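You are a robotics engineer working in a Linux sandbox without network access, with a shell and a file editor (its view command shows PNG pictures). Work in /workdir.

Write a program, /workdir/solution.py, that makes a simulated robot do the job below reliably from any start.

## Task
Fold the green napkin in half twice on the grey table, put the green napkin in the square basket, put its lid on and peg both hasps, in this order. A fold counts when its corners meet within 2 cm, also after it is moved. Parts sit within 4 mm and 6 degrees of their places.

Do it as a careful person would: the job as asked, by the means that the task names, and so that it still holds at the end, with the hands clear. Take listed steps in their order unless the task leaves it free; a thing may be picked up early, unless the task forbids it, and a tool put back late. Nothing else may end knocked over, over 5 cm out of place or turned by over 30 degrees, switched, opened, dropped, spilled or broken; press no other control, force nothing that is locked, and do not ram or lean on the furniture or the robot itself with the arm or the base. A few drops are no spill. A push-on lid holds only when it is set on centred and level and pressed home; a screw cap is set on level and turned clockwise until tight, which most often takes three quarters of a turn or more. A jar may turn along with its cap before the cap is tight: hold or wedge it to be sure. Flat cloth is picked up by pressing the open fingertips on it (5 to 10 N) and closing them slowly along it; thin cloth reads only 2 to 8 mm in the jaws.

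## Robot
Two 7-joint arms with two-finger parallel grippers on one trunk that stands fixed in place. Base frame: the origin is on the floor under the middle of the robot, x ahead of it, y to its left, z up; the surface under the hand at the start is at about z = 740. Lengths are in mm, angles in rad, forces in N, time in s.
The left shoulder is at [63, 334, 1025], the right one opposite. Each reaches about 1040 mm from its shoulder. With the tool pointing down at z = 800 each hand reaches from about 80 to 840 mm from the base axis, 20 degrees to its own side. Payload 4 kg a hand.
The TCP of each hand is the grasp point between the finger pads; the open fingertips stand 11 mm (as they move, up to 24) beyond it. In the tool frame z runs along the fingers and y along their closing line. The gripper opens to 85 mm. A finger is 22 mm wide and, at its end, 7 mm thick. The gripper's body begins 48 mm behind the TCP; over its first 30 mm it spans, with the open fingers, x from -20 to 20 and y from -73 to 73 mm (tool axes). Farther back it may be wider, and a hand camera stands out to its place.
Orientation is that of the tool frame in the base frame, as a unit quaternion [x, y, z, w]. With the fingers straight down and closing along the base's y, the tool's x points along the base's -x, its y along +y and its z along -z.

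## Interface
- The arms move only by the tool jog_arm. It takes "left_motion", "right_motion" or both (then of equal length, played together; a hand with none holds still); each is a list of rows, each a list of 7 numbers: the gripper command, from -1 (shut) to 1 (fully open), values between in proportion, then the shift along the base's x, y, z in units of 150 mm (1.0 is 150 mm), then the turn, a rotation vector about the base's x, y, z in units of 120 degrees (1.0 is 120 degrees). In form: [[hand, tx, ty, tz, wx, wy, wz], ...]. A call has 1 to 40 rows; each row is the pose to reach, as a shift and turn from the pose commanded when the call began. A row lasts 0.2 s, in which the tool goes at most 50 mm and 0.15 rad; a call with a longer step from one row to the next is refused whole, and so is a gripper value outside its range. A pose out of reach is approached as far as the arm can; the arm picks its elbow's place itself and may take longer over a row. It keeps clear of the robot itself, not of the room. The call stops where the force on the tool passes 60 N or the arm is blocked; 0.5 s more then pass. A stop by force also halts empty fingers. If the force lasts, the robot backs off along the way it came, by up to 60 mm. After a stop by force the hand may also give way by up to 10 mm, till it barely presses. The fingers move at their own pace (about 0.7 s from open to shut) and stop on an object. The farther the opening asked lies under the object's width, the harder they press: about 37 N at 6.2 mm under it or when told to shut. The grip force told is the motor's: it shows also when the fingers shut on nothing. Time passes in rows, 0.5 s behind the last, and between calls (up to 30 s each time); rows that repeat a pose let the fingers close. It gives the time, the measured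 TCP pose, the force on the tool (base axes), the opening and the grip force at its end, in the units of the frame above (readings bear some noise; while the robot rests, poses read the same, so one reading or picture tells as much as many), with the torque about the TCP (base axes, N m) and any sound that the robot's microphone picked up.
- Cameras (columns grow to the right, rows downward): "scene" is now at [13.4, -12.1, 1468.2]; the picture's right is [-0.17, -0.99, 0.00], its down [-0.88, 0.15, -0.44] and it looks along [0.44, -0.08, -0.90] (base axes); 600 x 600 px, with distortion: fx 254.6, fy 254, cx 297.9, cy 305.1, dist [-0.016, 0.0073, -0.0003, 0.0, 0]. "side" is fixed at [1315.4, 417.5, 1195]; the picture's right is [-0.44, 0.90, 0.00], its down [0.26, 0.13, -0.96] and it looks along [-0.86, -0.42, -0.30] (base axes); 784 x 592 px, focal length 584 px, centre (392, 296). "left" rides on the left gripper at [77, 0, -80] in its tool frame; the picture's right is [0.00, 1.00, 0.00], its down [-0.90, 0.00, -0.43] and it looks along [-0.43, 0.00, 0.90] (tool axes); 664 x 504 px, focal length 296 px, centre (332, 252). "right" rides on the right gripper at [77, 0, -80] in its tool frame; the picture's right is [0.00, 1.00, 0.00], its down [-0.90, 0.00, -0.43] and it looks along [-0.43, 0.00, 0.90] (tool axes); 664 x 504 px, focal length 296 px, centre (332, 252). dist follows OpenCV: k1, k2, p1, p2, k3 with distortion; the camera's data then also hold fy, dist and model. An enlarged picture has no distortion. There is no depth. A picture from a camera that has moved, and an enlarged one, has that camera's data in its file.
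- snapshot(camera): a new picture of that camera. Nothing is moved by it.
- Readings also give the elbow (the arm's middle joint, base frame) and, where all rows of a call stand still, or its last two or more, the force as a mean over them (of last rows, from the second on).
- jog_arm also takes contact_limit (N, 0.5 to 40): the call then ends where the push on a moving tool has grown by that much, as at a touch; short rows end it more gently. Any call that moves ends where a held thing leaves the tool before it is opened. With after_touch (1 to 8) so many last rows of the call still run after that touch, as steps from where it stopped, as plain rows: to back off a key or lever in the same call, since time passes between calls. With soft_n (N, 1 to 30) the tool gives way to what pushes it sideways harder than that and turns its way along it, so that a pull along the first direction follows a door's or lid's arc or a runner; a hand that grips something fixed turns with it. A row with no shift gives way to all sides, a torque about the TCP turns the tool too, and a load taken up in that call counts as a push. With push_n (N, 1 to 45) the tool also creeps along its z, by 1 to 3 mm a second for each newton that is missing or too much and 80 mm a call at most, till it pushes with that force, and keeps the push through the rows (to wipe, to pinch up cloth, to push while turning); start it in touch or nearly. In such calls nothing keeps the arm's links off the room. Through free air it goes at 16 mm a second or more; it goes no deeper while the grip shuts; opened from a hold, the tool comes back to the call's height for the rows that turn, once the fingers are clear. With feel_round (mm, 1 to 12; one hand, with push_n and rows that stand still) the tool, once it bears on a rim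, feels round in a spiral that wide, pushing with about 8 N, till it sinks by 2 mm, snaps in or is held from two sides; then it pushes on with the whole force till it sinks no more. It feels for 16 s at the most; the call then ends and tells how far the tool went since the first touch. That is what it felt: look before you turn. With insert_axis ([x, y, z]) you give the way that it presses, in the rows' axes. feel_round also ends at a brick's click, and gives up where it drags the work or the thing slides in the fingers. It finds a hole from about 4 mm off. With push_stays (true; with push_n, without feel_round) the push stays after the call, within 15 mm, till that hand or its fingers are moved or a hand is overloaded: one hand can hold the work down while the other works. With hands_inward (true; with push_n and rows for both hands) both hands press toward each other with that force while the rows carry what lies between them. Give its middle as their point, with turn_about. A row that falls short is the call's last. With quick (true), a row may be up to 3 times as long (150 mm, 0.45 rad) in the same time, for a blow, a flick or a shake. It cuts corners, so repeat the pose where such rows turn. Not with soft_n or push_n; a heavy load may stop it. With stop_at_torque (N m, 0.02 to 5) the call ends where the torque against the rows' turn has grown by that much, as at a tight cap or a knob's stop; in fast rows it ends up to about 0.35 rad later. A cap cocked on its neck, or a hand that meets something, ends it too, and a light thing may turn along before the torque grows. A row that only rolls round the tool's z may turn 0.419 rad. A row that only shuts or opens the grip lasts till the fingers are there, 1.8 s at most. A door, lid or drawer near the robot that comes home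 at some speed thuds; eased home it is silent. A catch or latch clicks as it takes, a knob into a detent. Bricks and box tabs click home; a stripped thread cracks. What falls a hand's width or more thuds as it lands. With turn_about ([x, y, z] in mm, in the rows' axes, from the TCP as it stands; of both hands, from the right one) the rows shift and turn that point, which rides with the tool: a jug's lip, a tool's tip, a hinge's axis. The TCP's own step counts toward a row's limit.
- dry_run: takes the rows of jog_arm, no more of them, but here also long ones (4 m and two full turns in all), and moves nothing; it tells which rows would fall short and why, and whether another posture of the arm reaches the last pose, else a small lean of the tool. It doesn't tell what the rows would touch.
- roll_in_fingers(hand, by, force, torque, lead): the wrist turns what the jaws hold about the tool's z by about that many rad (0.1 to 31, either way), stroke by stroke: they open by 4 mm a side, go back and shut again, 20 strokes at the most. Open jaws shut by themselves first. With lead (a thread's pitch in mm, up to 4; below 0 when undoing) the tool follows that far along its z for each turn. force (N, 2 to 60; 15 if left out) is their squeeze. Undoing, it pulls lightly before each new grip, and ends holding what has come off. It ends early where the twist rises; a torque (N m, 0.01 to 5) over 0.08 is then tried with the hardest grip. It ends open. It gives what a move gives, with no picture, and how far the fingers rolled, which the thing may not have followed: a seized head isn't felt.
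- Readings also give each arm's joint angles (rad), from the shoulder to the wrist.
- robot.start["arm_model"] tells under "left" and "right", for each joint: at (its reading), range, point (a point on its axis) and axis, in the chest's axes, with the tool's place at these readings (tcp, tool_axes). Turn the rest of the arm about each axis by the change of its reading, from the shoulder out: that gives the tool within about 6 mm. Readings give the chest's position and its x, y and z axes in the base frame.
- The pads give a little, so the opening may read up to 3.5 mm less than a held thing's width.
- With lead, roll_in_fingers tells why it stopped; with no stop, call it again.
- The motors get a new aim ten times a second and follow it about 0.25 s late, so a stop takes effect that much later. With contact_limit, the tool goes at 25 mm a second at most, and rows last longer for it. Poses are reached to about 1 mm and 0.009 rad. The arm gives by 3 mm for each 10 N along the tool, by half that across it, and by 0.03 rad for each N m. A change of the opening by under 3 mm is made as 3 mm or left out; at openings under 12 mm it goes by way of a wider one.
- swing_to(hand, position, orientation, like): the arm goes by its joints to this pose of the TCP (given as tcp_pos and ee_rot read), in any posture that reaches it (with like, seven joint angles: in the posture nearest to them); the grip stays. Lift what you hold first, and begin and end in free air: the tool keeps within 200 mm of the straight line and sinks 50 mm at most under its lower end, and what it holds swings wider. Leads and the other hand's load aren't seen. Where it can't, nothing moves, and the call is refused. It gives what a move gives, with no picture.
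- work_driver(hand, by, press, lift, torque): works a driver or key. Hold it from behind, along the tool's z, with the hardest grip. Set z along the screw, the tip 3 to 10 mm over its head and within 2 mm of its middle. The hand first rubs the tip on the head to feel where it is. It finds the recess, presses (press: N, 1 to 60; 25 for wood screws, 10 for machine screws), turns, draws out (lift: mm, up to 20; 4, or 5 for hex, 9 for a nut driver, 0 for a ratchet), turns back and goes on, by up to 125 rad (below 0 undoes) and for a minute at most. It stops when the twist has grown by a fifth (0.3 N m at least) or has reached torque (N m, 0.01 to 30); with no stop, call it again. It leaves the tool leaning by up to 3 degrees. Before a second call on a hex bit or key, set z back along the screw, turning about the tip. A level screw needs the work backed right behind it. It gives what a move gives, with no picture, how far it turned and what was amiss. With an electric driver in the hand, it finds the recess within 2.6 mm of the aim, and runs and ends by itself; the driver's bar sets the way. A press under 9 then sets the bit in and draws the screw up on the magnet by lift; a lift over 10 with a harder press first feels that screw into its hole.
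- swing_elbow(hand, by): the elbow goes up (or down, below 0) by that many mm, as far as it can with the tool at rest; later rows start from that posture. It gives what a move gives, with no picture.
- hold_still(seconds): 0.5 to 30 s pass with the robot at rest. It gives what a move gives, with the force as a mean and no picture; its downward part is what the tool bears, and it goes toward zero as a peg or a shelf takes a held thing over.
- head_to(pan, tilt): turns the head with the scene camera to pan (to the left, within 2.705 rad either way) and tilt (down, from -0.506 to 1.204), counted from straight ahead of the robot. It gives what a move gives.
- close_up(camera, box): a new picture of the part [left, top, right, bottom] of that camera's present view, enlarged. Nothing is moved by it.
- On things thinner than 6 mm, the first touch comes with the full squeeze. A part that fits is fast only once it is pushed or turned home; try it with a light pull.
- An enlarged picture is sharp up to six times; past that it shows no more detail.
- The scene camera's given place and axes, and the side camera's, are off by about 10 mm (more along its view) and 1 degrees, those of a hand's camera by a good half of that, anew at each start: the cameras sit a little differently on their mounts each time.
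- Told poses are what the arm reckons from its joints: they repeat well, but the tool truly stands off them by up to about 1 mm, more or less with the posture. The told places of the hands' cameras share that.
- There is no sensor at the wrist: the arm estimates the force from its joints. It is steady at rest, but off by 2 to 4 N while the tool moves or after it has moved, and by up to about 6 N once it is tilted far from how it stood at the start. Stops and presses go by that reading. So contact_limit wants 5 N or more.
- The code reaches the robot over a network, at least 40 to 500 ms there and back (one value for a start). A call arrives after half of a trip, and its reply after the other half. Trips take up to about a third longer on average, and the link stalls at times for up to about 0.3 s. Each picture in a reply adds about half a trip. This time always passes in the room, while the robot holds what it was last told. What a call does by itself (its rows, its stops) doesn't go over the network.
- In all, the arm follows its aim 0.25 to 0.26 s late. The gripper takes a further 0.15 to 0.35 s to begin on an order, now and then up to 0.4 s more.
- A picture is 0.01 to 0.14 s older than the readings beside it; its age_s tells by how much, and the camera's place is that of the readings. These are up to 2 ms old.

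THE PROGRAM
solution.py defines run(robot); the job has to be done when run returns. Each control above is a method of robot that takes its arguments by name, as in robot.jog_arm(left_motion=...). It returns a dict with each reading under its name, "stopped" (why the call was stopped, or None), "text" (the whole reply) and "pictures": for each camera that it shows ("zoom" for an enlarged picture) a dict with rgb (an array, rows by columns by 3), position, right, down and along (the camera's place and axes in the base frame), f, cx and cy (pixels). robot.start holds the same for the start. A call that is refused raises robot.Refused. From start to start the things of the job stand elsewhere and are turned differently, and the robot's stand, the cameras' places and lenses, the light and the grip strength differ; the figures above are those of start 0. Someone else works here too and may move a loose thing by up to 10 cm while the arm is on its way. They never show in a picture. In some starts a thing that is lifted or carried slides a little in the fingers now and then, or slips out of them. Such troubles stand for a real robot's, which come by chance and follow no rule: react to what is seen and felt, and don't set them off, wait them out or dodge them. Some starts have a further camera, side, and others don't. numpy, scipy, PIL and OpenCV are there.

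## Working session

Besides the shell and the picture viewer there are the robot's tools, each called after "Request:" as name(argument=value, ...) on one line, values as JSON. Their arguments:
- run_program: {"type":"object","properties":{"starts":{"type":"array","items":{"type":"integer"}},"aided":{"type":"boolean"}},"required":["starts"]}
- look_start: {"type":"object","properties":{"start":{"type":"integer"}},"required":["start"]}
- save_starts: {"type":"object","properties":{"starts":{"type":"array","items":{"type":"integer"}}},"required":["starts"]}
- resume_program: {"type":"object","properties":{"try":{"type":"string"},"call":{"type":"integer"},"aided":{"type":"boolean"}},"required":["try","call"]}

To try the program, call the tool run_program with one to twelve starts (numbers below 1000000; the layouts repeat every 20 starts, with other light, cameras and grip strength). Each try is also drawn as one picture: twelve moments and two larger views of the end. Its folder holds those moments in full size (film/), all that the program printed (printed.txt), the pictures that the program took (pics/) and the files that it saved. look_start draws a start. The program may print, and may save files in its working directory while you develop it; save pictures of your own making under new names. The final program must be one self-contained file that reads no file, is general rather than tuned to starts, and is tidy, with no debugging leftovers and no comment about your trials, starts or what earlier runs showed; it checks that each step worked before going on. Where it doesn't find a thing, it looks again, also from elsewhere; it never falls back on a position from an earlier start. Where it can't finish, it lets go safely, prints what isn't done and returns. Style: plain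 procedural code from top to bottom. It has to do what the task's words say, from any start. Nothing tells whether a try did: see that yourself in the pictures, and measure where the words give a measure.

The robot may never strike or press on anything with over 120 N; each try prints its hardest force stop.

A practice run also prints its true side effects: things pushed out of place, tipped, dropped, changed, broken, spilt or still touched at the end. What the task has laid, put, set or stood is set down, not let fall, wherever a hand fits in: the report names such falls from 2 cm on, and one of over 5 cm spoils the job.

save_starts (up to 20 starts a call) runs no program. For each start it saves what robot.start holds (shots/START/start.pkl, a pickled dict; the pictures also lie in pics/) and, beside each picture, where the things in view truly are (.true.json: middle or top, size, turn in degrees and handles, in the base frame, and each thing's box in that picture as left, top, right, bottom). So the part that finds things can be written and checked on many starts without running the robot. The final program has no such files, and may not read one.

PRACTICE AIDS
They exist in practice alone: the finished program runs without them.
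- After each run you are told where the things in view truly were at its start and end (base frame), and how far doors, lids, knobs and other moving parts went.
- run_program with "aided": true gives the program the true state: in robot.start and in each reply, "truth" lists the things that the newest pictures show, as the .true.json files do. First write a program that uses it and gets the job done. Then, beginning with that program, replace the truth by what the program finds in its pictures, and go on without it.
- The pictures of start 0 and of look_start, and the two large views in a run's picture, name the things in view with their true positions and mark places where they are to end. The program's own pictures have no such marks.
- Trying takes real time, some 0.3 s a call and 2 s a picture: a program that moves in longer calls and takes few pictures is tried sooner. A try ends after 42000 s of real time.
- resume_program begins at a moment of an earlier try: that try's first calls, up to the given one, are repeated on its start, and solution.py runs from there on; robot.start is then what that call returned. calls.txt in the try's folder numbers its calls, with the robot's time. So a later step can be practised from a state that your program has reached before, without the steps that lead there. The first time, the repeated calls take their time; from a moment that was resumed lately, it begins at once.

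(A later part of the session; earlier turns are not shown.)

```bash
cd /workdir; cat prog/b_see.py
```

```text
# ---------------------------------------------------------------- finding the basket, the lid and the pegs

def is_tan(red, blue):
    return (red > 0.98) & (red < 1.8) & (blue > 0.48) & (blue < 0.85) & (red - blue > 0.2)


def is_brown(red, blue):
    return (red > 1.3) & (red < 1.85) & (red + blue > 2.1)


def plaited_in(pic, guess, top):
    """Fits a plaited square at the level top. Gives its (middle, way to a hasp), its side and the share of its edge seen."""
    red, blue = tints(pic, guess, 320, top)
    tan = cv2.GaussianBlur(is_tan(red, blue).astype(np.float32), (0, 0), 2.5)
    best = -np.inf
    for yaw in np.radians(np.arange(0, 90, 3)):
        inner, edge, outer = (paint((131, 131), [rectangle(65, yaw, side / 3, side / 3)]).astype(np.float32) for side in (190, BASKET, 275))
        scores = cv2.matchTemplate(tan[2::3, 2::3], 2 * edge - inner - outer, cv2.TM_CCORR)
        if scores.max() > best:
            best, fit = scores.max(), [*(3 * np.array(np.unravel_index(scores.argmax(), scores.shape)) + 197), yaw, BASKET]

    def misses(fit):
        along = np.r_[-110:-25:4, 26:111:4]
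        points = np.concatenate([fit[:2] + np.c_[np.full(len(along), fit[3] / 2), along] @ axes_of(fit[2] + k * np.pi / 2) for k in range(4)])
        return map_coordinates(tan, points.T, order=1) - 0.5

    fit = least_squares(misses, fit, loss="cauchy", f_scale=0.15, x_scale=[1, 1, 0.01, 1]).x
    brown = is_brown(red, blue)
    hasps = [(paint(brown.shape, [rectangle(fit[:2], yaw, 2 * HASP + 34, 34)]) & brown).sum() for yaw in (fit[2], fit[2] + np.pi / 2)]
    yaw = nearest(fit[2] + np.argmax(hasps) * np.pi / 2, 0, np.pi)
    return (guess + fit[:2] - 320, yaw), fit[3], np.mean(np.abs(misses(fit)) < 0.25)


def is_red(red, blue):
    return (red > 1.8) & (blue > 0.72)


def middle_of(patch):
    moments = cv2.moments(patch.astype(np.float32))
    return np.array([moments["m10"], moments["m01"]]) / moments["m00"]


def knob_in(pic, guess, z):
    """The middle of the round brown patch that has plaiting all round it, or None."""
    red, blue = tints(pic, guess, 160, z, 0.5)
    for patch in patches(opened(is_brown(red, blue), 8), guess, 0.5):
        if 250 < area(patch) < 1300:
            ring = 2 * (middle_of(patch) + 34 * unit(np.arange(0, 2 * np.pi, 0.2)).T - guess + 160)
            if map_coordinates(is_tan(red, blue).astype(float), ring.T, order=0).mean() > 0.85:
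                return middle_of(patch)
    return None


def pegs_in(pic, centre, half, z):
    """For each red peg, the middle of its head at the level z and the way from there to the end of its shank."""
    red, blue = tints(pic, centre, half, z, 0.5)
    pegs = []
    for patch in patches(opened(is_red(red, blue), 4), centre, 0.5):
        if 250 < area(patch) < 1300:
            points = middle_of(patch) + np.mgrid[-20:20:0.7, -20:20:0.7].reshape(2, -1).T
            depths = np.array([inside(patch, point) for point in points])
            head = points[depths > depths.max() - 1].mean(0)
            reach = length(patch - head)
            pegs.append((head, patch[reach > reach.max() - 2].mean(0) - head))
    return pegs


# ---------------------------------------------------------------- finding the napkin

def cloth_in(pic, centre, half, z):
    """The green checks and the yellow stripes between them in a top view."""
    red, blue = tints(pic, centre, half, z)
    green = opened((red < 0.68) & (blue < 0.93), 1)
    yellow = blue < np.where(red > 1.1, 0.5, 0.68)
    return (green > 0) | (yellow & (cv2.dilate(green, disc(26)) > 0))


def edge_line(rim, a, b):
    """A point and the direction of the outline's straight edge that runs from near a to near b."""
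    along, across = axes_of(heading(b - a))
    near = rim[((rim - a) @ along > 25) & ((rim - b) @ along < -25) & (np.abs((rim - a) @ across) < 25)]
    if len(near) < 20:
        return a, along
    vx, vy, x, y = cv2.fitLine(near.astype(np.float32), cv2.DIST_HUBER, 1, 0.01, 0.01).ravel()
    return np.array([x, y]), np.array([vx, vy])


def crossing(a, b):
    return a[0] + a[1] * np.linalg.lstsq(np.c_[a[1], -b[1]], b[0] - a[0], rcond=None)[0][0]


def corners_of(rim, ahead=0.0):
    """The corners of a four-sided outline, in the order of CORNERS for one who looks along ahead."""
    centre, size, angle = cv2.minAreaRect(rim.astype(np.float32))
    yaw = nearest(np.radians(angle), ahead, np.pi / 2)
    box = rectangle(np.array(centre), yaw, *(size if abs(np.cos(yaw - np.radians(angle))) > 0.5 else size[::-1]))
    edges = [edge_line(rim, box[i - 1], box[i]) for i in range(4)]
    return np.array([crossing(edges[i], edges[(i + 1) % 4]) for i in range(4)])


def lie_of(corners):
    """The way from the near edge to the far one."""
    ahead, left = CORNERS.T @ corners
    return heading(ahead + (left[1], -left[0]))


def on_pattern(pic, guess, yaw, spot, pattern, z):
    """Finds a spot of the napkin, counted from its middle along yaw and across, by the checks beside it.

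    The checks repeat, so the guess must be right within half of their period. Gives the place and their contrast.
    """
    count = 48
    wave = np.exp(2j * np.pi * (np.arange(count) - (count - 1) / 2) / count)
    inset = 34 * spot / (NAPKIN / 2)
    for _ in range(2):
        red = tints(pic, guess - inset @ axes_of(yaw), CHECK * (count - 1) / count / 2, z, CHECK / count, yaw)[0]
        stripes = -np.array([red.mean(1) @ wave, red.mean(0) @ wave]) / count
        green = np.angle(stripes) * CHECK / (2 * np.pi) - inset
        guess = guess + nearest(green + pattern + spot, 0, CHECK) @ axes_of(yaw)
    return guess, np.abs(stripes).min()
```

```bash
cd /workdir; cat prog/c_things.py prog/dbg.py
```

```text
# ---------------------------------------------------------------- looking round, and making room

def find_plaited(robot, hand, top):
    """The middle of the outermost plaited thing on this hand's side of the table."""
    for x, y in ((540, 260), (440, 420), (660, 380), (560, 80)):
        centre = np.array([x, SIDE[hand] * y])
        tan = opened(is_tan(*tints(look_down(robot, hand, centre, 1090), centre, 420, top, 2)), 2)
        found = [middle_of(cv2.convexHull(patch.astype(np.float32))) for patch in patches(tan, centre, 2) if 0.4 < area(patch) / BASKET ** 2 < 2]
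        if found:
            return max(found, key=lambda middle: SIDE[hand] * middle[1])
    raise Failed("the lid or the basket is not in sight")


def calibrate(robot):
    """Finds the lid and the basket, and from several views of them how the hand cameras sit on their mounts."""
    for _ in range(3):
        scene.update(lid=(find_plaited(robot, "left", LID_Z), 0), basket=(find_plaited(robot, "right", RIM_Z), 0))
        targets = {"left": (scene["lid"][0], LID_Z), "right": (scene["basket"][0], TABLE_Z + 5)}
        pics = {hand: [] for hand in HANDS}
        for x, y, z, yaw in ((-70, 0, 1030, 0), (0, 70, 960, -1.2), (30, 0, 900, 0), (0, -70, 960, 1.3)):
            move(robot, **{h: [pose(h, at(targets[h][0] + (x, SIDE[h] * y), z), tool(SIDE[h] * yaw))] for h in HANDS})
            for hand in HANDS:
                pics[hand].append(corrected(photo(robot, hand), np.zeros(6)))
        errors = {hand: mount_error(pics[hand], *targets[hand]) for hand in HANDS}
        if all(error is not None for error in errors.values()):
            for hand in HANDS:
                camera[hand]["error"] = errors[hand]
            return
    raise Failed("the hand cameras' views do not agree")


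def locate(robot, hand, name, top, looks=5):
    """Finds the basket or the lid anew from above. Gives the picture if it lies level with its top at that height."""
    guess, yaw = scene[name]
    for look in range(looks):
        pic = look_down(robot, hand, guess, 1075, nearest(yaw, 0, np.pi / 2))
        thing, side, seen = plaited_in(pic, guess, top)
        log('LOCATE', name, top, J(thing[0], 1), '%.1f side %.1f seen %.2f' % (np.degrees(thing[1]), side, seen), truth(name))  #D
        if seen > 0.3:
            guess, yaw = scene[name] = thing
        else:
            guess = scene[name][0] + 130 * unit(2.1 * look)
        if seen > 0.75 and abs(side - BASKET - 2) < 5 and length(guess - pic["position"][:2]) < 50:
            return pic
    return None


def locate_basket(robot):
    pic = locate(robot, "right", "basket", RIM_Z)
    if pic is None:
        raise Failed("the basket is not in sight")
    return pic


def holes():
    centre, yaw = scene["lid"]
    return [centre + side * HASP * unit(yaw) for side in (-1, 1)]


def loose_pegs(robot, count):
    """Looks round the basket till it has seen so many pegs that are not in a hasp."""
    found = []
    for shift in ((-200, 0), (-200, 200), (-200, -180), (0, 250), (0, 0), (200, 100), (200, -150), (0, -250), (0, 500)):
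        centre = scene["basket"][0] + shift
        for head, _ in pegs_in(look_down(robot, "right", centre, 1040), centre, 280, TABLE_Z + 34):
            if all(length(head - other) > 32 for other in found + holes()):
                found.append(head)
        if len(found) >= count:
            log('PEGS', J(found), truth('peg'))  #D
            return found
    raise Failed("a peg is not in sight")


def carry_lid(robot, hand, xy, yaw, top):
    """Takes the lid by its knob and sets it down at xy and yaw with its top at that height. Tells if it came to rest there."""
    centre, turn = scene["lid"][0], nearest(yaw - scene["lid"][1], 0, np.pi)
    facing_first = (bearing(hand, centre) + bearing(hand, xy) - turn) / 2
    knob = knob_in(look_down(robot, hand, centre, 940, facing_first), centre, LID_Z + 22)
    log('KNOB', None if knob is None else J(knob - centre, 1))  #D
    if knob is None or length(knob - centre) > 25:
        scene["lid"] = (centre if knob is None else knob, scene["lid"][1])
        return False
    knob = centre if length(knob - centre) < 4 else knob
    move(robot, **{hand: [(at(knob, 870), tool(facing_first), 50)]})
    move(robot, contact_limit=6, **{hand: [(at(knob, LID_Z + 14),)]})
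    move(robot, **{hand: [(where(hand) + 8 * UP,), (None, None, 0)]})
    taken = where(hand)[2]
    rep('knob', [hand])  #D
    down = False
    if 20 < gap(hand) < 30:
        level = TIP + 5 + top
        high = max(taken, level) + 25
        move(robot, **{hand: [(at(knob, high),), (at(xy, high), tool(facing_first + turn))]})
        down = gap(hand) > 20 and set_down(robot, hand, xy, level)
        if top > LID_Z and gap(hand) > 20 and not down:
            move(robot, **{hand: [(at(where(hand), high),), (at(knob, high), tool(facing_first)), (at(knob, taken + 12),)]})
            set_down(robot, hand, knob, taken)
        scene["lid"] = (where(hand)[:2], scene["lid"][1] + yaw_of(hand) - facing_first)
    move(robot, **{hand: [(None, None, 55), (at(where(hand), 900),)]})
    return down


def set_down(robot, hand, xy, level):
    """Lowers what the hand holds till it bears, and feels it home if that is above the level. Tells if it got there."""
    move(robot, contact_limit=6, **{hand: [(at(xy, level - 8),)]})
    rep('touch %.1f' % (where(hand)[2] - level), [hand])  #D
    for _ in range(2):
        if where(hand)[2] < level + 2.2 or where(hand)[2] > level + 28 or level < RIM_Z:
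            break
        play(robot, {hand: [(where(hand), facing(hand), 0)] * 3}, push_n=9, feel_round=4, insert_axis=[0, 0, -1])
        play(robot, {hand: [(where(hand) + 3 * UP, facing(hand), 0)]})
        move(robot, contact_limit=6, **{hand: [(at(where(hand), level - 8),)]})
        rep('felt %.1f' % (where(hand)[2] - level), [hand])  #D
    return where(hand)[2] < level + 2.2


def shift_lid(robot, hand, xy, yaw, will_do):
    """Moves the lid on the table toward xy and yaw, till its place will do."""
    for _ in range(5):
        if locate(robot, hand, "lid", LID_Z, 3) and will_do(scene["lid"]):
            return
        carry_lid(robot, hand, xy, yaw, LID_Z)
    raise Failed("the lid could not be moved")


def clear_lane(robot):
    """Sets a lane for the napkin beside the basket and the pegs, and moves the lid out of it."""
    locate_basket(robot)
    pegs = np.array(loose_pegs(robot, 2))
    scene["near"] = min(scene.get("near", np.inf), pegs[:, 0].min() - 25)
    scene["lane"] = lane = max(np.vstack(outlines(scene["basket"]))[:, 1].max(), pegs[:, 1].max() + 30) + 215
    shift_lid(robot, "left", np.array([max(scene["lid"][0][0], 420), lane + 215 + BASKET / 2]), 0,
              lambda lid: np.vstack(outlines(lid))[:, 1].min() > lane + 205)


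import time, pickle
LOG = open('log.txt', 'w'); T0 = time.time(); NPIC = [0]; TAG = ['']; V = {}
def log(*a): print('%4.0f' % now['t'], *a, file=LOG, flush=True)
def J(a, n=0): return str((np.round(np.array(a, float), n) if n else np.round(np.array(a, float)).astype(int)).tolist()).replace(' ', '')
def truth(name):
    T = [t for t in now.get('truth', []) if t['name'] in ('green ' + name, 'plaited ' + name, 'basket ' + name)]
    return 'T ' + ' '.join(J(t['own_corners']) + ' top%d' % (t['top_z'] - 740) if name == 'napkin' else J(t['centre']) + ' %d/%d' % (nearest(t['yaw'] + 90, 0, 180), t['tilt']) for t in T)
def rep(tag, hands=HANDS):
    log(tag, 'wall=%.0f' % (time.time() - T0), ' | '.join('%s %s F%s w%.1f g%.0f q7 %.1f' % (h[0], J(where(h), 1), J(now[h + '_contact_force']), gap(h), now[h + '_grasp_force'], now[h + '_joint angles'][6]) for h in hands))
def keep(pic, hand):
    NPIC[0] += 1; name = 'p%02d_%s_%s' % (NPIC[0], hand, TAG[0] or __import__('sys')._getframe(2).f_code.co_name); TAG[0] = ''
    cv2.imwrite(name + '.jpg', pic['rgb'][..., ::-1], [1, 95])
    pickle.dump((dict(corrected({k: v for k, v in pic.items() if k != 'rgb'}, camera[hand]['error']), white=camera[hand]['white']), dict(now), dict(scene)), open(name + '.pkl', 'wb'))
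def see(robot, tag, hand='right'):
    if 'truth' not in robot.start: return
    TAG[0] = tag; photo(robot, hand); log('##', tag, 'p%d' % NPIC[0], '%.1f/%.1f' % (gap('left'), gap('right')), truth('peg' if 'hole' in tag else 'napkin'))
def short(state, stopped, options):
    for h in state:
        e = length(where(h) - state[h][0]), (facing(h) * state[h][1].inv()).magnitude()
        if not stopped and (e[0] > 9 or e[1] > 0.05) and 'push_n' not in options: log('SHORT', h, np.round(e, 2), J(state[h][0]), now[h + '_joint angles'], __import__('sys')._getframe(2).f_code.co_name)
LAYOUTS = {0: [413, -354, 1079, 376, 18, 1059], 1: [478, -259, 996, 441, 132, 1071], 2: [470, -561, 1019, 376, 0, 1042], 3: [498, -382, 1021, 535, 97, 1003], 4: [519, -430, 1044, 454, 75, 1024], 5: [508, -530, 1034, 376, 10, 992], 6: [480, -518, 1078, 374, 41, 1059], 7: [492, -569, 1017, 376, -10, 1035], 8: [461, -473, 1084, 375, 21, 1009], 9: [420, -345, 1087, 541, 48, 1092], 10: [500, -373, 1010, 455, 67, 1073], 11: [472, -270, 1027, 520, 159, 1024], 12: [496, -223, 1001, 525, 142, 1033], 13: [472, -344, 1054, 375, 28, 1035], 14: [469, -370, 1079, 376, 27, 1017], 15: [434, -327, 1078, 376, 18, 1005], 16: [490, -236, 993, 502, 209, 1035], 17: [462, -286, 1014, 436, 146, 1094], 18: [486, -243, 1025, 436, 145, 1094], 19: [407, -477, 1099, 543, -27, 1060]}
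def begin(robot):
    v = np.array(list(robot.start['right_tcp_pos']) + list(robot.start['left_tcp_pos']))
    k = min(LAYOUTS, key=lambda k: np.abs(v - LAYOUTS[k]).sum())
    V.update(variant(k)); log('layout', k, V)
```

```bash
cd /workdir; cat prog/d_cloth.py
```

```text
# ---------------------------------------------------------------- handling cloth

def two_hands(left, right):
    """A hold: the middle of two fingertip places, their span and their line from right to left. The cameras face outward."""
    return dict(hands=HANDS, middle=(left + right) / 2, span=length(left - right), line=nearest(heading(left - right), np.pi / 2, 2 * np.pi), turned=["right"])


def one_hand(hand, spot, yaw):
    return dict(hands=(hand,), middle=spot, span=0, line=yaw, turned=[])


def poses_of(hold, z, lean=(0, 0), width=None, **changes):
    """Each hand's pose in a hold, with its fingertips at the height z."""
    hold = {**hold, **changes}
    poses = {}
    for hand in hold["hands"]:
        out = SIDE[hand] * unit(hold["line"]) * (hold["span"] > 0)
        rot = tool(hold["line"] + np.pi * (hand in hold["turned"]), lean + 0.03 * out)
        poses[hand] = pose(hand, at(hold["middle"] + hold["span"] / 2 * out, z), rot) + (width,)
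    return poses


def carry(robot, steps, **options):
    return move(robot, cloth=True, **{hand: [poses[hand] for poses in steps] for hand in steps[0]}, **options)


def bring(robot, hold, z, middle, line, top, lean=(0, 0)):
    """Lifts the held cloth from z to top while it turns and goes to its new place."""
    carry(robot, [poses_of(hold, z + (top - z) * rise, s * np.array(lean), middle=hold["middle"] + s * (middle - hold["middle"]),
                           line=hold["line"] + s * (line - hold["line"])) for s, rise in ((0.25, 0.4), (0.5, 0.75), (0.75, 1), (1, 1))])
    hold.update(middle=middle, line=line)


def stroke(robot, hold, rows, **options):
    """Both hands alike: rows of a shift from where they stand and an opening."""
    return play(robot, {h: [(where(h) + shift, facing(h), width) for shift, width in rows] for h in hold["hands"]}, cloth=True, **options)


def shortening(width):
    """How much the fingertips draw back at this opening."""
    return 57.15 - np.sqrt(57.15 ** 2 - (width / 2 - 5) ** 2)


def holds_cloth(hold):
    return min(map(gap, hold["hands"])) > 1.3


def let_go(robot, hold):
    """Lowers whatever is held to the table, opens and rises."""
    move(robot, cloth=True, **{h: [pose(h, at(tip_of(h), TABLE_Z + 22), tool(yaw_of(h))), (None, None, 50), (None,), pose(h, at(tip_of(h), 860), tool(yaw_of(h)))]
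                               for h in hold["hands"]})


def pinch(robot, hold, width, level=TABLE_Z):
    """Presses the open fingertips on the cloth, gathers a ridge between them and takes hold of it."""
    if carry(robot, [poses_of(hold, z, width=width) for z in (level + 90, level + 4 - shortening(width))]):
        stroke(robot, hold, [(40 * UP, width), (80 * UP, width)])
        return False
    stroke(robot, hold, [(0 * UP, w) for w in np.r_[[width] * 4, np.linspace(width, 14, int((width - 14) / 6) + 1)]], push_n=9)
    stroke(robot, hold, [(8 * UP, 17)])
    stroke(robot, hold, [(0 * UP, 0)])
    if max(map(gap, hold["hands"])) > 9:
        note(robot.hold_still(seconds=1))
    rep('PINCH')  #D
    if not holds_cloth(hold):
        let_go(robot, hold)
        return False
    return True


def set_free(robot, hand):
    """Opens a little and draws the fingers back along themselves, so that the cloth stays as it lies."""
    back = -45 * facing(hand).apply(UP)
    move(robot, speed=120, **{hand: [(None, None, 22), (None,), (where(hand) + back,), pose(hand, tip_of(hand) + back + 50 * UP, tool(yaw_of(hand)))]})


# ---------------------------------------------------------------- spreading the napkin

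def survey(robot, aside=0.0):
    """The napkin's outline as both hands see it from above the lane, and their pictures."""
    for shift in ((0, aside), (0, aside), (150, 0), (0, -200), (0, 200), (-120, 0)):
        centre = np.array([480, scene["lane"]]) + shift
        move(robot, **{h: [pose(h, at(centre + (0, SIDE[h] * 130), 1026), tool(SIDE[h] * np.pi / 2)) + (50,)] for h in HANDS})
        views = {hand: photo(robot, hand) for hand in HANDS}
        cloth, other = np.zeros((2, 661, 661), bool)
        for hand, half in (("left", np.s_[:, 330:]), ("right", np.s_[:, :330])):
            red, blue = tints(views[hand], centre, 330, LID_Z)
            other[half] = (is_tan(red, blue) | is_red(red, blue))[half]
            cloth[half] = cloth_in(views[hand], centre, 330, TABLE_Z + 1)[half]
        strays = [patch for patch in patches(opened(other, 5), centre) if area(patch) > 300 and patch[:, 0].max() > scene["near"]]
        if any(np.abs(patch[:, 1] - scene["lane"]).min() < 185 for patch in strays):
            log('INTRUDER')  #D
            clear_lane(robot)
            continue
        rims = patches(opened(cloth, 1), centre)
        if rims and area(rims[0]) > 0.1 * NAPKIN ** 2:
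            return rims[0], views
    raise Failed("the napkin is not in sight")


def sides_of(rim, liking):
    """Pairs of the outline's tips with the way out across them, the likeliest edge of the napkin first."""
    tips = cv2.approxPolyDP(cv2.convexHull(rim.astype(np.float32)), 8, True)[:, 0]
    sides = []
    for i, j in zip(*np.triu_indices(len(tips), 1)):
        a, b = sorted((tips[i], tips[j]), key=lambda tip: -tip[1])
        way = unit(heading(a - b) + np.pi / 2)
        way *= np.sign(way @ (a - rim.mean(0)))
        bulge = ((rim - a) @ way).max()
        dent = -min(0, *(inside(rim, point) for point in np.linspace(a, b, 12)))
        crooked = [np.mean([abs(inside(rim, tip - s * way)) for s in (25, 50, 75, 100, 125)]) for tip in (a, b)]
        score = min(length(a - b), NAPKIN - 14) - 1.2 * bulge - 0.6 * dent - 1.5 * np.minimum(crooked, 25).sum() + dice.normal(0, 6)
        score = a @ unit(0.95) + b @ unit(-0.95) if liking is None else score + liking(way)
        if 150 < length(a - b) < NAPKIN + 31:
            sides.append((score, a, b, way, max(crooked) + bulge < 14))
    return [side[1:] for side in sorted(sides, key=lambda side: -side[0])]


def pinch_spots(rim, line, footprint):
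    """For each hand the places that it reaches with both fingers on the cloth and clear of the basket and the lid."""
    origin, axes = rim.mean(0), axes_of(line)
    cloth = cv2.fillPoly(np.zeros((601, 601), np.uint8), [np.round((rim - origin) @ axes.T + 300)[:, ::-1].astype(np.int32)], 1)
    blocked = paint(cloth.shape, [(polygon - origin) @ axes.T + 300 for polygon in outlines(scene["lid"]) + outlines(scene["basket"])])
    fits = cv2.erode(cloth, np.ones(footprint, np.uint8)) > cv2.dilate(blocked, np.ones((51, 125), np.uint8))
    spots = origin + (np.argwhere(fits) - 300) @ axes
    return {h: spots[(spots[:, 0] > scene["near"] + 32) & (np.abs(length(spots - SHOULDER[h][:2]) - 488) < 224)] for h in HANDS}


def edge_hold(rim, liking):
    """A hold on the two ends of an edge, and whether that edge will face ahead (1) or back (-1)."""
    for a, b, way, clean in sides_of(rim, liking):
        spots = pinch_spots(rim, heading(a - b), (27, 75) if clean else (17, 65))
        if not all(map(len, spots.values())):
            continue
        for tips in sorted([(a, b), (b, a)], key=lambda tips: (tips[1] - tips[0]) @ (0.6 * np.sign(way[1]), 1)):
            found = np.array([spots[hand][length(spots[hand] - tip).argmin()] for hand, tip in zip(HANDS, tips)])
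            hold = two_hands(*found)
            inward = {h for h, spot in zip(HANDS, found) if np.pi / 2 + SIDE[h] * (hold["line"] - np.pi / 2 - bearing(h, spot)) > 2.7}
            hold["turned"] = inward ^ {"right"}
            if length(found - tips).max() < 105 and hold["span"] > (190 if inward else 130) and np.sin(hold["line"]) > -0.35:
                return hold, np.sign(way @ unit(hold["line"] - np.pi / 2))
    return None


def tip_hold(rim, way, footprint=(17, 65)):
    """A hold for one hand on the cloth's farthest part along way, and whether that faces ahead or back."""
    spots = pinch_spots(rim, np.pi / 2, footprint)
    for hand in HANDS[::1 if rim.mean(0)[1] + 100 * way[1] > 0 else -1]:
        if len(spots[hand]):
            hold = one_hand(hand, spots[hand][np.argmax(spots[hand] @ way)], np.pi / 2)
            return dict(hold, turned=["right"]), np.sign(way[0])
    return None


def away_from_fold(rim):
    """The way in from the outline's longest side, which in a doubled napkin is likely its fold."""
    tips = cv2.approxPolyDP(cv2.convexHull(rim.astype(np.float32)), 15, True)[:, 0]
    i = length(tips - np.roll(tips, 1, 0)).argmax()
    way = unit(heading(tips[i] - tips[i - 1]) + np.pi / 2)
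    return way * np.sign(way @ (rim.mean(0) - tips[i]))


def draw_out(robot, hold, ahead, z):
    """Hangs the held napkin up, pulls its edge taut and draws it out flat along the lane."""
    lane, near = scene["lane"], scene["near"]
    start, end = (235, 635) if ahead > 0 else (max(near + 495, 780), max(near + 95, 355))
    hold["span"] *= 0.98
    carry(robot, [poses_of(hold, z)])
    bring(robot, hold, z, np.array([start, lane]), np.pi / 2, 1090)
    if hold["span"]:
        carry(robot, [poses_of(hold, 1090, span=345)], contact_limit=5)
        hold["span"] = length(tip_of("left") - tip_of("right")) - 5
    path = ((start + ahead * 45, 1055), (start + ahead * 125, 1010), (end, 770), (end, 760), (end - ahead * 18, 745))
    carry(robot, [poses_of(hold, z, middle=np.array([x, lane])) for x, z in path], speed=200)
    rep('laid')  #D
    rows = [(0, 0)] * 3 + [(w / 2, w) for w in (14, 23, 32, 41, 50)] + [(40, 50), (55, 50), (70, 50)]
    stroke(robot, hold, [(np.array([ahead * x, 0, 0]), w) for x, w in rows], push_n=6)
    stroke(robot, hold, [(25 * UP, 50), (60 * UP, 50)])


def spread(robot, hold, ahead):
    log('HOLD', hold['hands'], J(hold['middle']), 'span %.0f line %.2f' % (hold['span'], hold['line']), hold['turned'], ahead)  #D
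    for idle in set(HANDS) - set(hold["hands"]):
        step_aside(robot, idle)
    if not pinch(robot, hold, 50):
        return False
    draw_out(robot, hold, ahead, 800)
    return True


def turn_out(robot, corner, way):
    """Lifts a ridge along the diagonal behind a corner that is tucked under, which lets it spring open."""
    hand = "left" if corner[1] > scene["lane"] else "right"
    back, width, lift = V['fix'][V['fixes'] % len(V['fix'])]; V['fixes'] += 1; log('FIX', back, width, lift)  #D
    hold = one_hand(hand, corner + back * unit(way), nearest(way, bearing(hand, corner), np.pi))
    if pinch(robot, hold, width):
        carry(robot, [poses_of(hold, TABLE_Z + lift, middle=hold["middle"] + 25 * unit(way))])
        see(robot, 'fix', hand)  #D
        let_go(robot, hold)
    move(robot, **{hand: [pose(hand, at((480, scene["lane"] + SIDE[hand] * 130), 950), tool(yaw_of(hand)))]})


def four_sided(rim):
    """The corners of the outline if it is about the square of the whole napkin, else None."""
    corners = corners_of(rim)
    sides = length(corners - np.roll(corners, 1, 0)) - NAPKIN
    stray = max(abs(inside(rim, point)) for i in range(4) for point in np.linspace(corners[i - 1], corners[i], 21)[3:-3])
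    log('SHAPE area %.2f' % (area(rim) / NAPKIN ** 2), J(sides), 'stray %.0f' % stray, truth('napkin'))  #D
    return corners if np.abs(sides).max() < 24 and stray < 10 else None


def read_pattern(views, corners):
    """By the checks: where the napkin's corners and the middles of its edges belong, and how its pattern lies."""
    spots = np.r_[CORNERS, (CORNERS + np.roll(CORNERS, -1, 0)) / 2]
    guesses = np.r_[corners, (corners + np.roll(corners, -1, 0)) / 2]
    readings = []
    for pattern in CORNERS * CHECK_SHIFT:
        places = np.array([on_pattern(views["left" if spot[1] > 0 else "right"], guess, lie_of(corners), spot * NAPKIN / 2, pattern, TABLE_Z + 2)[0]
                           for guess, spot in zip(guesses, spots)])
        readings.append((np.abs(places - guesses).sum(), places[:4], places[4:], pattern))
    return min(readings, key=lambda reading: reading[0])[1:]


def toward(way, bonus):
    return lambda out: bonus * (out @ way > 0.8)


def flatten(robot, liking):
    """Spreads the napkin till it lies flat with its corners out. Gives its corners, its edges' middles and its pattern."""
    shares, turned = [], False
    for _ in range(24):
        if now['t'] > V['limit']: raise Failed('time')  #D
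        rim, views = survey(robot)
        outline = four_sided(rim)
        if outline is not None:
            corners, middles, pattern = read_pattern(views, outline)
            missing = np.array([-inside(rim, point) for point in np.r_[corners, middles]])
            sides = length(corners - np.roll(corners, 1, 0))
            skew = length(corners[0] - corners[2]) - length(corners[1] - corners[3])
            log('FLAT missing', J(missing), 'sides', J(sides), 'skew %.0f' % skew, J(corners), J(pattern))  #D
            if np.abs(missing[4:]).max() < 8 and missing[:4].max() > 7:
                for i in np.flatnonzero(missing[:4] > 7):
                    turn_out(robot, corners[i], heading(corners[i - 2] - corners[i]))
                liking = toward(-CORNERS[missing[:4].argmax()] * (1, 0), 200)
                rim, views = survey(robot)
            elif np.abs(missing).max() < 8 and skew < -7 and not turned:
                liking, turned = toward((0, 1 if scene["lane"] < 0 else -1), 200), True
            elif np.abs(missing).max() < 8 and sides.min() > NAPKIN - 15 and np.abs(corners[:, 1] - scene["lane"]).max() < 212:
                return corners, middles, pattern
        shares.append(area(rim) / NAPKIN ** 2)
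        plan = None
        if len(shares) >= 3 and max(shares[-3:]) < 0.58 and min(shares[-2:]) > 0.37:
            plan, shares = tip_hold(rim, away_from_fold(rim), (71, 111)), []
        plan = plan or edge_hold(rim, liking) or tip_hold(rim, unit(dice.uniform(-np.pi, np.pi)))
        if plan and spread(robot, *plan):
            liking = toward((plan[1], 0), -70)
        elif len(shares) > 1 and liking is None:
            liking = toward((1, 0), 0)
    raise Failed("the napkin would not lie flat")
```

```bash
cd /workdir; cat prog/e_fold.py prog/f_shut.py
```

```text
# ---------------------------------------------------------------- folding the napkin and stowing it

def in_basket(u, v):
    """The place u ahead of the basket's middle and v to its left, along its walls."""
    centre, yaw = scene["basket"]
    return centre + (u, v) @ axes_of(nearest(yaw, 0, np.pi / 2))


def fold_across(robot, middles):
    """Lifts the napkin by the middles of its side edges and lays it down doubled, the fold nearest. Gives the hold."""
    across = unit(heading(middles[3] - middles[1]))
    hold = two_hands(middles[3] - 19 * across, middles[1] + 19 * across)
    if not pinch(robot, hold, 52):
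        return None
    see(robot, '1shut')  #D
    end, run = np.array([np.clip(in_basket(45, 300)[0] - 30, 440, 520), scene["lane"]]), V['run']
    carry(robot, [poses_of(hold, 770), poses_of(hold, 840)])
    bring(robot, hold, 840, end + (run, 0), np.pi / 2, 930, (-V['lean0'], 0))
    hold["span"] += 2
    see(robot, '1hang')  #D
    path = ((run - 5, 914, V['lean0']), (180, 890, max(V['lean0'], 0.1)), (85, 825, 0.35), (0, 753, V['lean1']))
    carry(robot, [poses_of(hold, z, (-lean, 0), middle=end + (x, 0)) for x, z, lean in path], speed=200)
    hold["middle"] = end
    if not holds_cloth(hold):
        let_go(robot, hold)
        return None
    return hold


def roll(robot, pivot, radius, angles):
    """The right hand carries its end of the fold round the fold's middle: from the right, low over the cloth, to the left."""
    poses = []
    for angle in angles:
        ray = np.array([np.sin(angle) * np.cos(V['tilt']), -np.cos(angle), np.sin(angle) * np.sin(V['tilt'])])
        down = np.array([np.tan(V['lean1']), 0, -1])
        down -= (down @ ray) * ray
        down /= length(down)
        poses.append(pose("right", at(pivot, 786) + radius * ray + 33 * down, Rotation.from_matrix(np.c_[ray, np.cross(down, ray), down])))
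    move(robot, cloth=True, speed=200, right=poses)


def scatter(under, top, layers):
    """How far apart the four corners lie, now or in the basket, from the places of the second and the top layer's corners.

    Rolling leaves the inner layer turned on a little, and the basket's wall draws the upper layers back.
    """
    corners = np.array([under + layers[3] - layers[0], under, top + layers[1] - layers[2] + (-10, 7), top])
    return max(length(c[:, None] - c).max() for c in (corners, corners + ((0, 0), (-6, 1), (-12, 3), (-16, 0))))


def fold_twice(robot, corners, middles, pattern, slack):
    """Makes both folds. Gives how many were made, and whether the corners meet."""
    hold = fold_across(robot, middles)
    if hold is None:
        return 0, False
    layers = (corners - middles[[1, 3]].mean(0)) @ axes_of(heading(middles[3] - middles[1]) - np.pi / 2).T * CORNERS * (0, 1)
    pivot, radius = hold["middle"] - (20, 0), hold["span"] / 2
    set_free(robot, "left")
    move(robot, left=[pose("left", at(pivot + (130, 330), 940), tool(0, (0, 0.45))) + (85,)])
    pic = photo(robot, "left")
    expected = hold["middle"] + (159, layers[0, 1])
    under, contrast = on_pattern(pic, expected, 0, CORNERS[0] * NAPKIN / 2, pattern, TABLE_Z + 4)
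    rims = patches(opened(cloth_in(pic, expected, 120, TABLE_Z + 3), 1), expected)
    beyond = rims[0].max(0) - under if rims else np.full(2, np.inf)
    log('FOLD1 under', J(under), 'off', J(under - expected), 'beyond', J(beyond), 'contrast %.2f' % contrast, 'layers', J(layers), truth('napkin'))  #D
    if contrast < 0.06 or length(under - expected) > 14 + slack or not -5 < beyond.min() <= beyond.max() < 17 + slack:
        set_free(robot, "right")
        return 1, False
    angle = np.pi - 0.1
    roll(robot, pivot, radius, np.linspace(0, angle, 25)[1:])
    top = under + (14, -14)
    for look in range(4):
        top, contrast = on_pattern(photo(robot, "left"), top, angle, CORNERS[2] * NAPKIN / 2, pattern, TABLE_Z + 7)
        turn = min(np.arange(-0.15, 0.151, 0.005), key=lambda turn: scatter(under, top + turn * np.array([-1, 1]) * NAPKIN / 2, layers))
        log('ROLL angle %.3f top-under' % (angle - np.pi), J(top - under), 'contrast %.2f turn %.3f scatter %.0f' % (contrast, turn, scatter(under, top, layers)), truth('napkin'))  #D
        if contrast < 0.06 or abs(turn) < 0.012 or look == 3:
            break
        angle += turn
        top = top + turn * np.array([-1, 1]) * NAPKIN / 2
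        roll(robot, pivot, radius, [angle])
    set_free(robot, "right")
    move(robot, right=[pose("right", at(tip_of("right") - (0, 70, 0), 880), facing("right"))])
    return 2, contrast > 0.06 and scatter(under, top, layers) < 18 + slack


def packet_lies_well(pic, rim, pattern, z, slack):
    """Whether the outline is a quarter of the napkin, with the top layer's corner at the open corner of the rest."""
    outline = corners_of(rim, nearest(scene["basket"][1], 0, np.pi / 2) if z > TABLE_Z + 9 else 0)
    top, contrast = on_pattern(pic, outline[0] - 5 * unit(heading(outline[0] - outline[2])), lie_of(outline) + np.pi, CORNERS[2] * NAPKIN / 2, pattern, z)
    beyond = ((rim - top) @ axes_of(lie_of(outline)).T).max(0)
    share = area(rim) / (NAPKIN / 2) ** 2
    log('PACKET share %.2f contrast %.2f beyond' % (share, contrast), J(beyond), 'top', J(top), 'lie %.2f' % lie_of(outline), 'tip %.0f' % inside(rim, top), truth('napkin'))  #D
    return 0.8 < share < 1.25 and contrast > 0.06 and length(beyond) < 21 + slack and inside(rim, top) > -8 - slack


def scoop(robot, rim):
    """Takes all four layers at the packet's closed corner: one finger pins them while the other raises the corner against it."""
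    outline = corners_of(rim)
    inward = unit(heading(outline[0] - outline[2]))
    pinned = outline[2] + (((rim - outline[2]) @ inward).min() + 45) * inward
    hold = one_hand("right", pinned, heading(inward) - np.pi / 2)

    def at_opening(width):
        return poses_of(hold, TABLE_Z - shortening(width), middle=pinned - width / 2 * inward)["right"][:2]

    first, rot = at_opening(57)
    if not move(robot, right=[(first + z * UP, rot, 57) for z in (80, 40, 4)]):
        widths = np.r_[[57] * 4, np.linspace(57, 8, 13), 4, 0, 0, 0]
        rows = [(at_opening(max(width, 4))[0] - first + where("right"), rot, order) for width, order in zip(widths, np.r_[widths[1:], 0])]
        play(robot, {"right": rows}, cloth=True, push_n=8)
        if gap("right") > 9:
            note(robot.hold_still(seconds=1))
    rep('SCOOP')  #D
    hold["middle"] = tip_of("right")[:2]
    if 2.3 < gap("right") < 15:
        return hold
    let_go(robot, hold)
    return None


def haul(robot, hold):
    """Draws the packet by its closed corner over the basket's left wall. The hand turns so that the rest always trails it."""
    trail = 110
    first, last = unit(hold["line"] - np.pi / 2), in_basket(0, 0) - in_basket(0, 1)
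    start, gate = hold["middle"] - trail * first, in_basket(45, 235 + trail)
    knots = np.array([start, start + first * length(gate - start) / 4, gate - last * length(gate - start) / 4, gate])
    steps = [poses_of(hold, 765)]
    for s in np.linspace(0, 1, 21)[1:]:
        tail = np.array([(1 - s) ** 3, 3 * s * (1 - s) ** 2, 3 * s * s * (1 - s), s ** 3]) @ knots
        way = heading(np.array([(1 - s) ** 2, 2 * s * (1 - s), s * s]) @ np.diff(knots, axis=0))
        steps.append(poses_of(hold, 765 + 10 * s ** 4, middle=tail + trail * unit(way), line=way + np.pi / 2))
    see(robot, 'Tshut')  #D
    carry(robot, steps, speed=150)
    see(robot, 'Tgate')  #D
    steps = []
    for u, v, z in ((42, 180, 812), (40, 130, 820), (36, 80, 820), (28, 30, 812), (5, -15, 798), (-30, -45, 775), (-62, -62, 753)):
        way = heading(in_basket(u, v) - tail)
        tail = in_basket(u, v) - trail * unit(way)
        steps.append(poses_of(hold, z, middle=in_basket(u, v), line=way + np.pi / 2))
    carry(robot, steps, speed=150)
    rep('HAULED')  #D
    stroke(robot, hold, [(at(unit(way) * w / 2, 0), w) for w in (14, 20, 20, 20)] + [(at(unit(way) * 10, z), 20) for z in (25, 50, 80, 120)])


def look_into_basket(robot):
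    """The picture and the outline of the cloth that lies in the basket or over its wall, or None for that."""
    pic = locate(robot, "right", "basket", RIM_Z, 2) or photo(robot, "right")
    centre = scene["basket"][0]
    rims = patches(opened(cloth_in(pic, centre, 200, TABLE_Z + 12), 2), centre)
    return pic, rims[0] if rims and area(rims[0]) > 0.05 * NAPKIN ** 2 else None


def fetch_out(robot, rim):
    """Takes the napkin out of the basket by its top layer and draws it out on the table."""
    for inset in (0, 15, 30):
        spots = np.array([in_basket(u, v) for u in range(-60, 61, 10) for v in range(-60, 61, 10)])
        spot = max(spots, key=lambda spot: min(inside(rim, spot), 38 + inset) + 0.1 * (spot @ (1, 1)))
        hold = one_hand("right", spot, 0.0)
        if pinch(robot, hold, 50, TABLE_Z + 7):
            step_aside(robot, "left")
            carry(robot, [poses_of(hold, 900), poses_of(hold, 1120, middle=spot + (-40, 60))])
            hold["middle"] = spot + (-40, 60)
            draw_out(robot, hold, -1, 1120)
            return
    raise Failed("the napkin lies badly in the basket and could not be taken out")


def stow_napkin(robot):
    """Folds the napkin and puts it in the basket; begins again wherever its corners do not meet."""
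    liking = None
    for attempt in range(V['attempts']):
        slack = min(attempt, 3) + V['slack']
        corners, middles, pattern = flatten(robot, liking)
        folds, met = fold_twice(robot, corners, middles, pattern, slack)
        liking = toward((1, 0), 200 if folds == 1 else 0)
        if folds < 2:
            continue
        locate_basket(robot)
        for _ in range(3):
            rim, views = survey(robot, 85)
            met = met and packet_lies_well(views["left"], rim, pattern, TABLE_Z + 7, slack)
            if met:
                move(robot, left=[pose("left", at((540, scene["lane"] + 300), 1000), tool(0, (0, 0.5)))])
            hold = met and scoop(robot, rim)
            if hold or not met:
                break
        if not hold:
            plan = tip_hold(rim, unit(np.pi / 4), (45, 85))
            if plan:
                spread(robot, *plan)
            continue
        haul(robot, hold)
        pic, rim = look_into_basket(robot)
        if rim is not None:
            within = min(inside(outlines(scene["basket"])[0], point) for point in rim[::10]) > -3
            if packet_lies_well(pic, rim, pattern, TABLE_Z + 12, slack) and within:
                return
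            fetch_out(robot, rim)
        clear_lane(robot)
    raise Failed("the napkin's corners would not stay together")


# ---------------------------------------------------------------- the lid and the pegs

def put_lid_on(robot):
    """The left hand brings the lid to where the right one reaches it, and that sets it on the basket."""
    for attempt in range(5):
        clear = np.vstack(outlines(scene["basket"]))[:, 1].max() + 175
        middle = np.array([max(scene["near"] + 170, 450), max(np.clip(scene["lane"] + 20, -50, 185), clear)])
        hand = "left" if scene["lid"][0][1] > middle[1] + 40 else "right"
        step_aside(robot, "right" if hand == "left" else "left")
        shift_lid(robot, hand, middle, scene["basket"][1], lambda lid: length(lid[0] - middle) < 40)
        step_aside(robot, "left")
        locate_basket(robot)
        centre, yaw = scene["basket"]
        if not locate(robot, "right", "lid", LID_Z, 3):
            continue
        down = carry_lid(robot, "right", centre + min(attempt, 2) * unit(dice.uniform(-np.pi, np.pi)), yaw, SHUT_Z)
        if down and locate(robot, "right", "lid", SHUT_Z, 2):
            if length(scene["lid"][0] - centre) < 8 and abs(nearest(scene["lid"][1] - yaw, 0, np.pi)) < 0.05:
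                return
    raise Failed("the lid would not sit on the basket")


def best_turn(point, lean, yaws):
    """Of these yaws the orientation, leaning toward its camera, with which the right hand best reaches a peg's head at point."""
    parts = np.array([[0, 32, 5], [0, -32, 5], [0, 55, -35], [0, -55, -35], [20, 73, -70], [20, -73, -70], [-20, 73, -70], [-20, -73, -70], [105, 0, -85]])
    options = []
    for yaw in yaws:
        rot, twist = tool(yaw, lean * unit(yaw)), abs(nearest(yaw - bearing("right", point), 0, 2 * np.pi))
        room = min(max(-inside(outlines(scene["lid"])[0], part[:2]), 5 * (part[2] - SHUT_Z)) for part in point + rot.apply(parts))
        if twist < 2.5 and room > 4 and all(reaches("right", point + z * UP - 15 * rot.apply(UP), rot) for z in (0, 50)):
            options.append((twist - min(room, 25) / 10, rot))
    return min(options, key=lambda option: option[0])[1] if options else None


def peg_plan(head, shank, goal):
    """The orientations in which to take a peg and to set it upright at goal; shank is the way a lying peg points, else None."""
    round_about = np.arange(-np.pi, np.pi, 0.15)
    for lean in (0, 0.15, -0.15, 0.3, -0.3, 0.45, -0.45) if shank is None else (-0.85, -0.7, -0.95):
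        take = best_turn(head, lean, round_about if shank is None else [shank])
        put = best_turn(goal, lean if shank is None else lean + 1.38, round_about)
        if take is not None and put is not None:
            return take, put
    return None


def take_peg(robot, head, rot, lying):
    """Grips a peg by its head. Gives the TCP's place from the head in the tool's axes, or None."""
    offset = np.array([4, 0, -17] if lying else [0, 0, -15])
    move(robot, right=[pose("right", at(head, 850), rot) + (45,), (head + rot.apply(offset) + 32 * UP, rot)])
    stopped = move(robot, contact_limit=6, right=[(head + rot.apply(offset),)])
    if not stopped or length(where("right") - head - rot.apply(offset)) < 5:
        offset = rot.inv().apply(where("right") - head)
        move(robot, right=[(None, None, 0)])
        rep('peg', ['right'])  #D
        if 19 < gap("right") < 26:
            return offset
    move(robot, right=[(None, None, 45), (where("right") + 70 * UP,)])
    return None


def carry_peg(robot, goal, rot, offset):
    """Carries the held peg clear of the lid and its knob, and lowers its head to goal. Tells if it got there."""
    above = where("right") + (SHUT_Z + 70 - where("right")[2] + 30) * UP
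    aim = goal + rot.apply(offset)
    move(robot, right=[(above,), (at(aim, above[2]), rot), (aim + 33 * UP,)])
    see(robot, 'overhole', 'right')  #D
    return gap("right") > 15 and set_down(robot, "right", aim[:2], aim[2] + 4)


def peg_hasp(robot, hole, spot):
    """Takes the peg that is near spot and puts it in the hole; if it doesn't go in, it is set back on the table."""
    level = SHUT_Z if inside(outlines(scene["lid"])[0], spot) > 0 else TABLE_Z
    for _ in range(3):
        pic = look_down(robot, "right", spot, level + 190, bearing("right", spot))
        seen = pegs_in(pic, spot, 110, level + 25)
        if not seen:
            return
        spot, shank = min(seen, key=lambda peg: length(peg[0] - spot))
        if length(spot - pic["position"][:2]) < 25:
            break
    lying = length(shank) > 23
    head = at(spot, level + (11.5 if lying else 32))
    head[:2] = on_plane(pic, project(pic, at(spot, level + 25)[None]), head[2])[0]
    log('PEG', J(head, 1), 'shank', J(shank), 'cam', J(pic['position']), truth('peg'))  #D
    goal, spare = at(hole, SHUT_Z + 9), at((max(scene["near"] + 150, 440), scene["basket"][0][1] + 260), TABLE_Z + 32)
    plan = peg_plan(head, heading(shank) if lying else None, goal)
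    if plan is None and lying:
        plan, goal = (tool(nearest(heading(shank), bearing("right", head), np.pi)), None), at(spare, head[2] - level + TABLE_Z)
        plan = plan[0], tool(nearest(plan[0].as_euler("xyz")[2] - heading(shank) + np.pi / 2, 0, 2 * np.pi))
    if plan is None:
        raise Failed("a peg or its hasp is out of reach")
    offset = take_peg(robot, head, plan[0], lying)
    if offset is None:
        return
    if not carry_peg(robot, goal, plan[1], offset) and gap("right") > 15 and goal[2] > RIM_Z:
        carry_peg(robot, spare, best_turn(spare, 0, [0.0]) if False else plan[1], offset)
    move(robot, right=[(None, None, 40), (where("right") - 40 * facing("right").apply(UP) + 30 * UP,)])


def peg_hasps(robot):
    for _ in range(9):
        pic = locate(robot, "right", "lid", SHUT_Z)
        if pic is None:
            raise Failed("the lid no longer sits on the basket")
        scene["basket"] = scene["lid"]
        heads = [head for head, _ in pegs_in(pic, scene["lid"][0], 200, SHUT_Z + 12)]
        empty = [hole for hole in holes() if all(length(head - hole) > 6 for head in heads)]
        log('EMPTY', J(empty, 1), 'heads', J(heads, 1), truth('peg'))  #D
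        if not empty:
            return
        hole = min(empty, key=lambda hole: length(hole - SHOULDER["right"][:2]))
        peg_hasp(robot, hole, min(loose_pegs(robot, 1), key=lambda peg: length(peg - SHOULDER["right"][:2])))
    raise Failed("a peg would not go into its hasp")


def withdraw(robot):
    """Sets down whatever is held, opens the hands and lifts them clear."""
    for hand in HANDS:
        if grip[hand] < 5:
            move(robot, cloth=True, contact_limit=6, **{hand: [(at(where(hand), TABLE_Z + TIP + 2),)]})
            move(robot, **{hand: [(None, None, 45)]})
        move(robot, **{hand: [pose(hand, at(tip_of(hand), max(tip_of(hand)[2], 1000)), facing(hand)) + (max(grip[hand], 45),)]})


def run(robot):
    note(robot.start)
    begin(robot)  #D
    steps = [("folding the napkin and putting it in the basket", stow_napkin), ("putting the lid on", put_lid_on), ("pegging the hasps", peg_hasps)]
    try:
        for hand in HANDS:
            stand_ready(robot, hand)
        calibrate(robot)
        clear_lane(robot)
        if V.get('nocloth'): steps.pop(0)  #D
        while steps:
            steps[0][1](robot)
            log('DONE', steps[0][0], 't=%.0f' % now['t'])  #D
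            steps.pop(0)
    except (Failed, robot.Refused) as reason:
        print(f"Stopped: {reason}. Not done: {', '.join(name for name, _ in steps)}.")
        log('FAILED', reason)  #D
    withdraw(robot)
```

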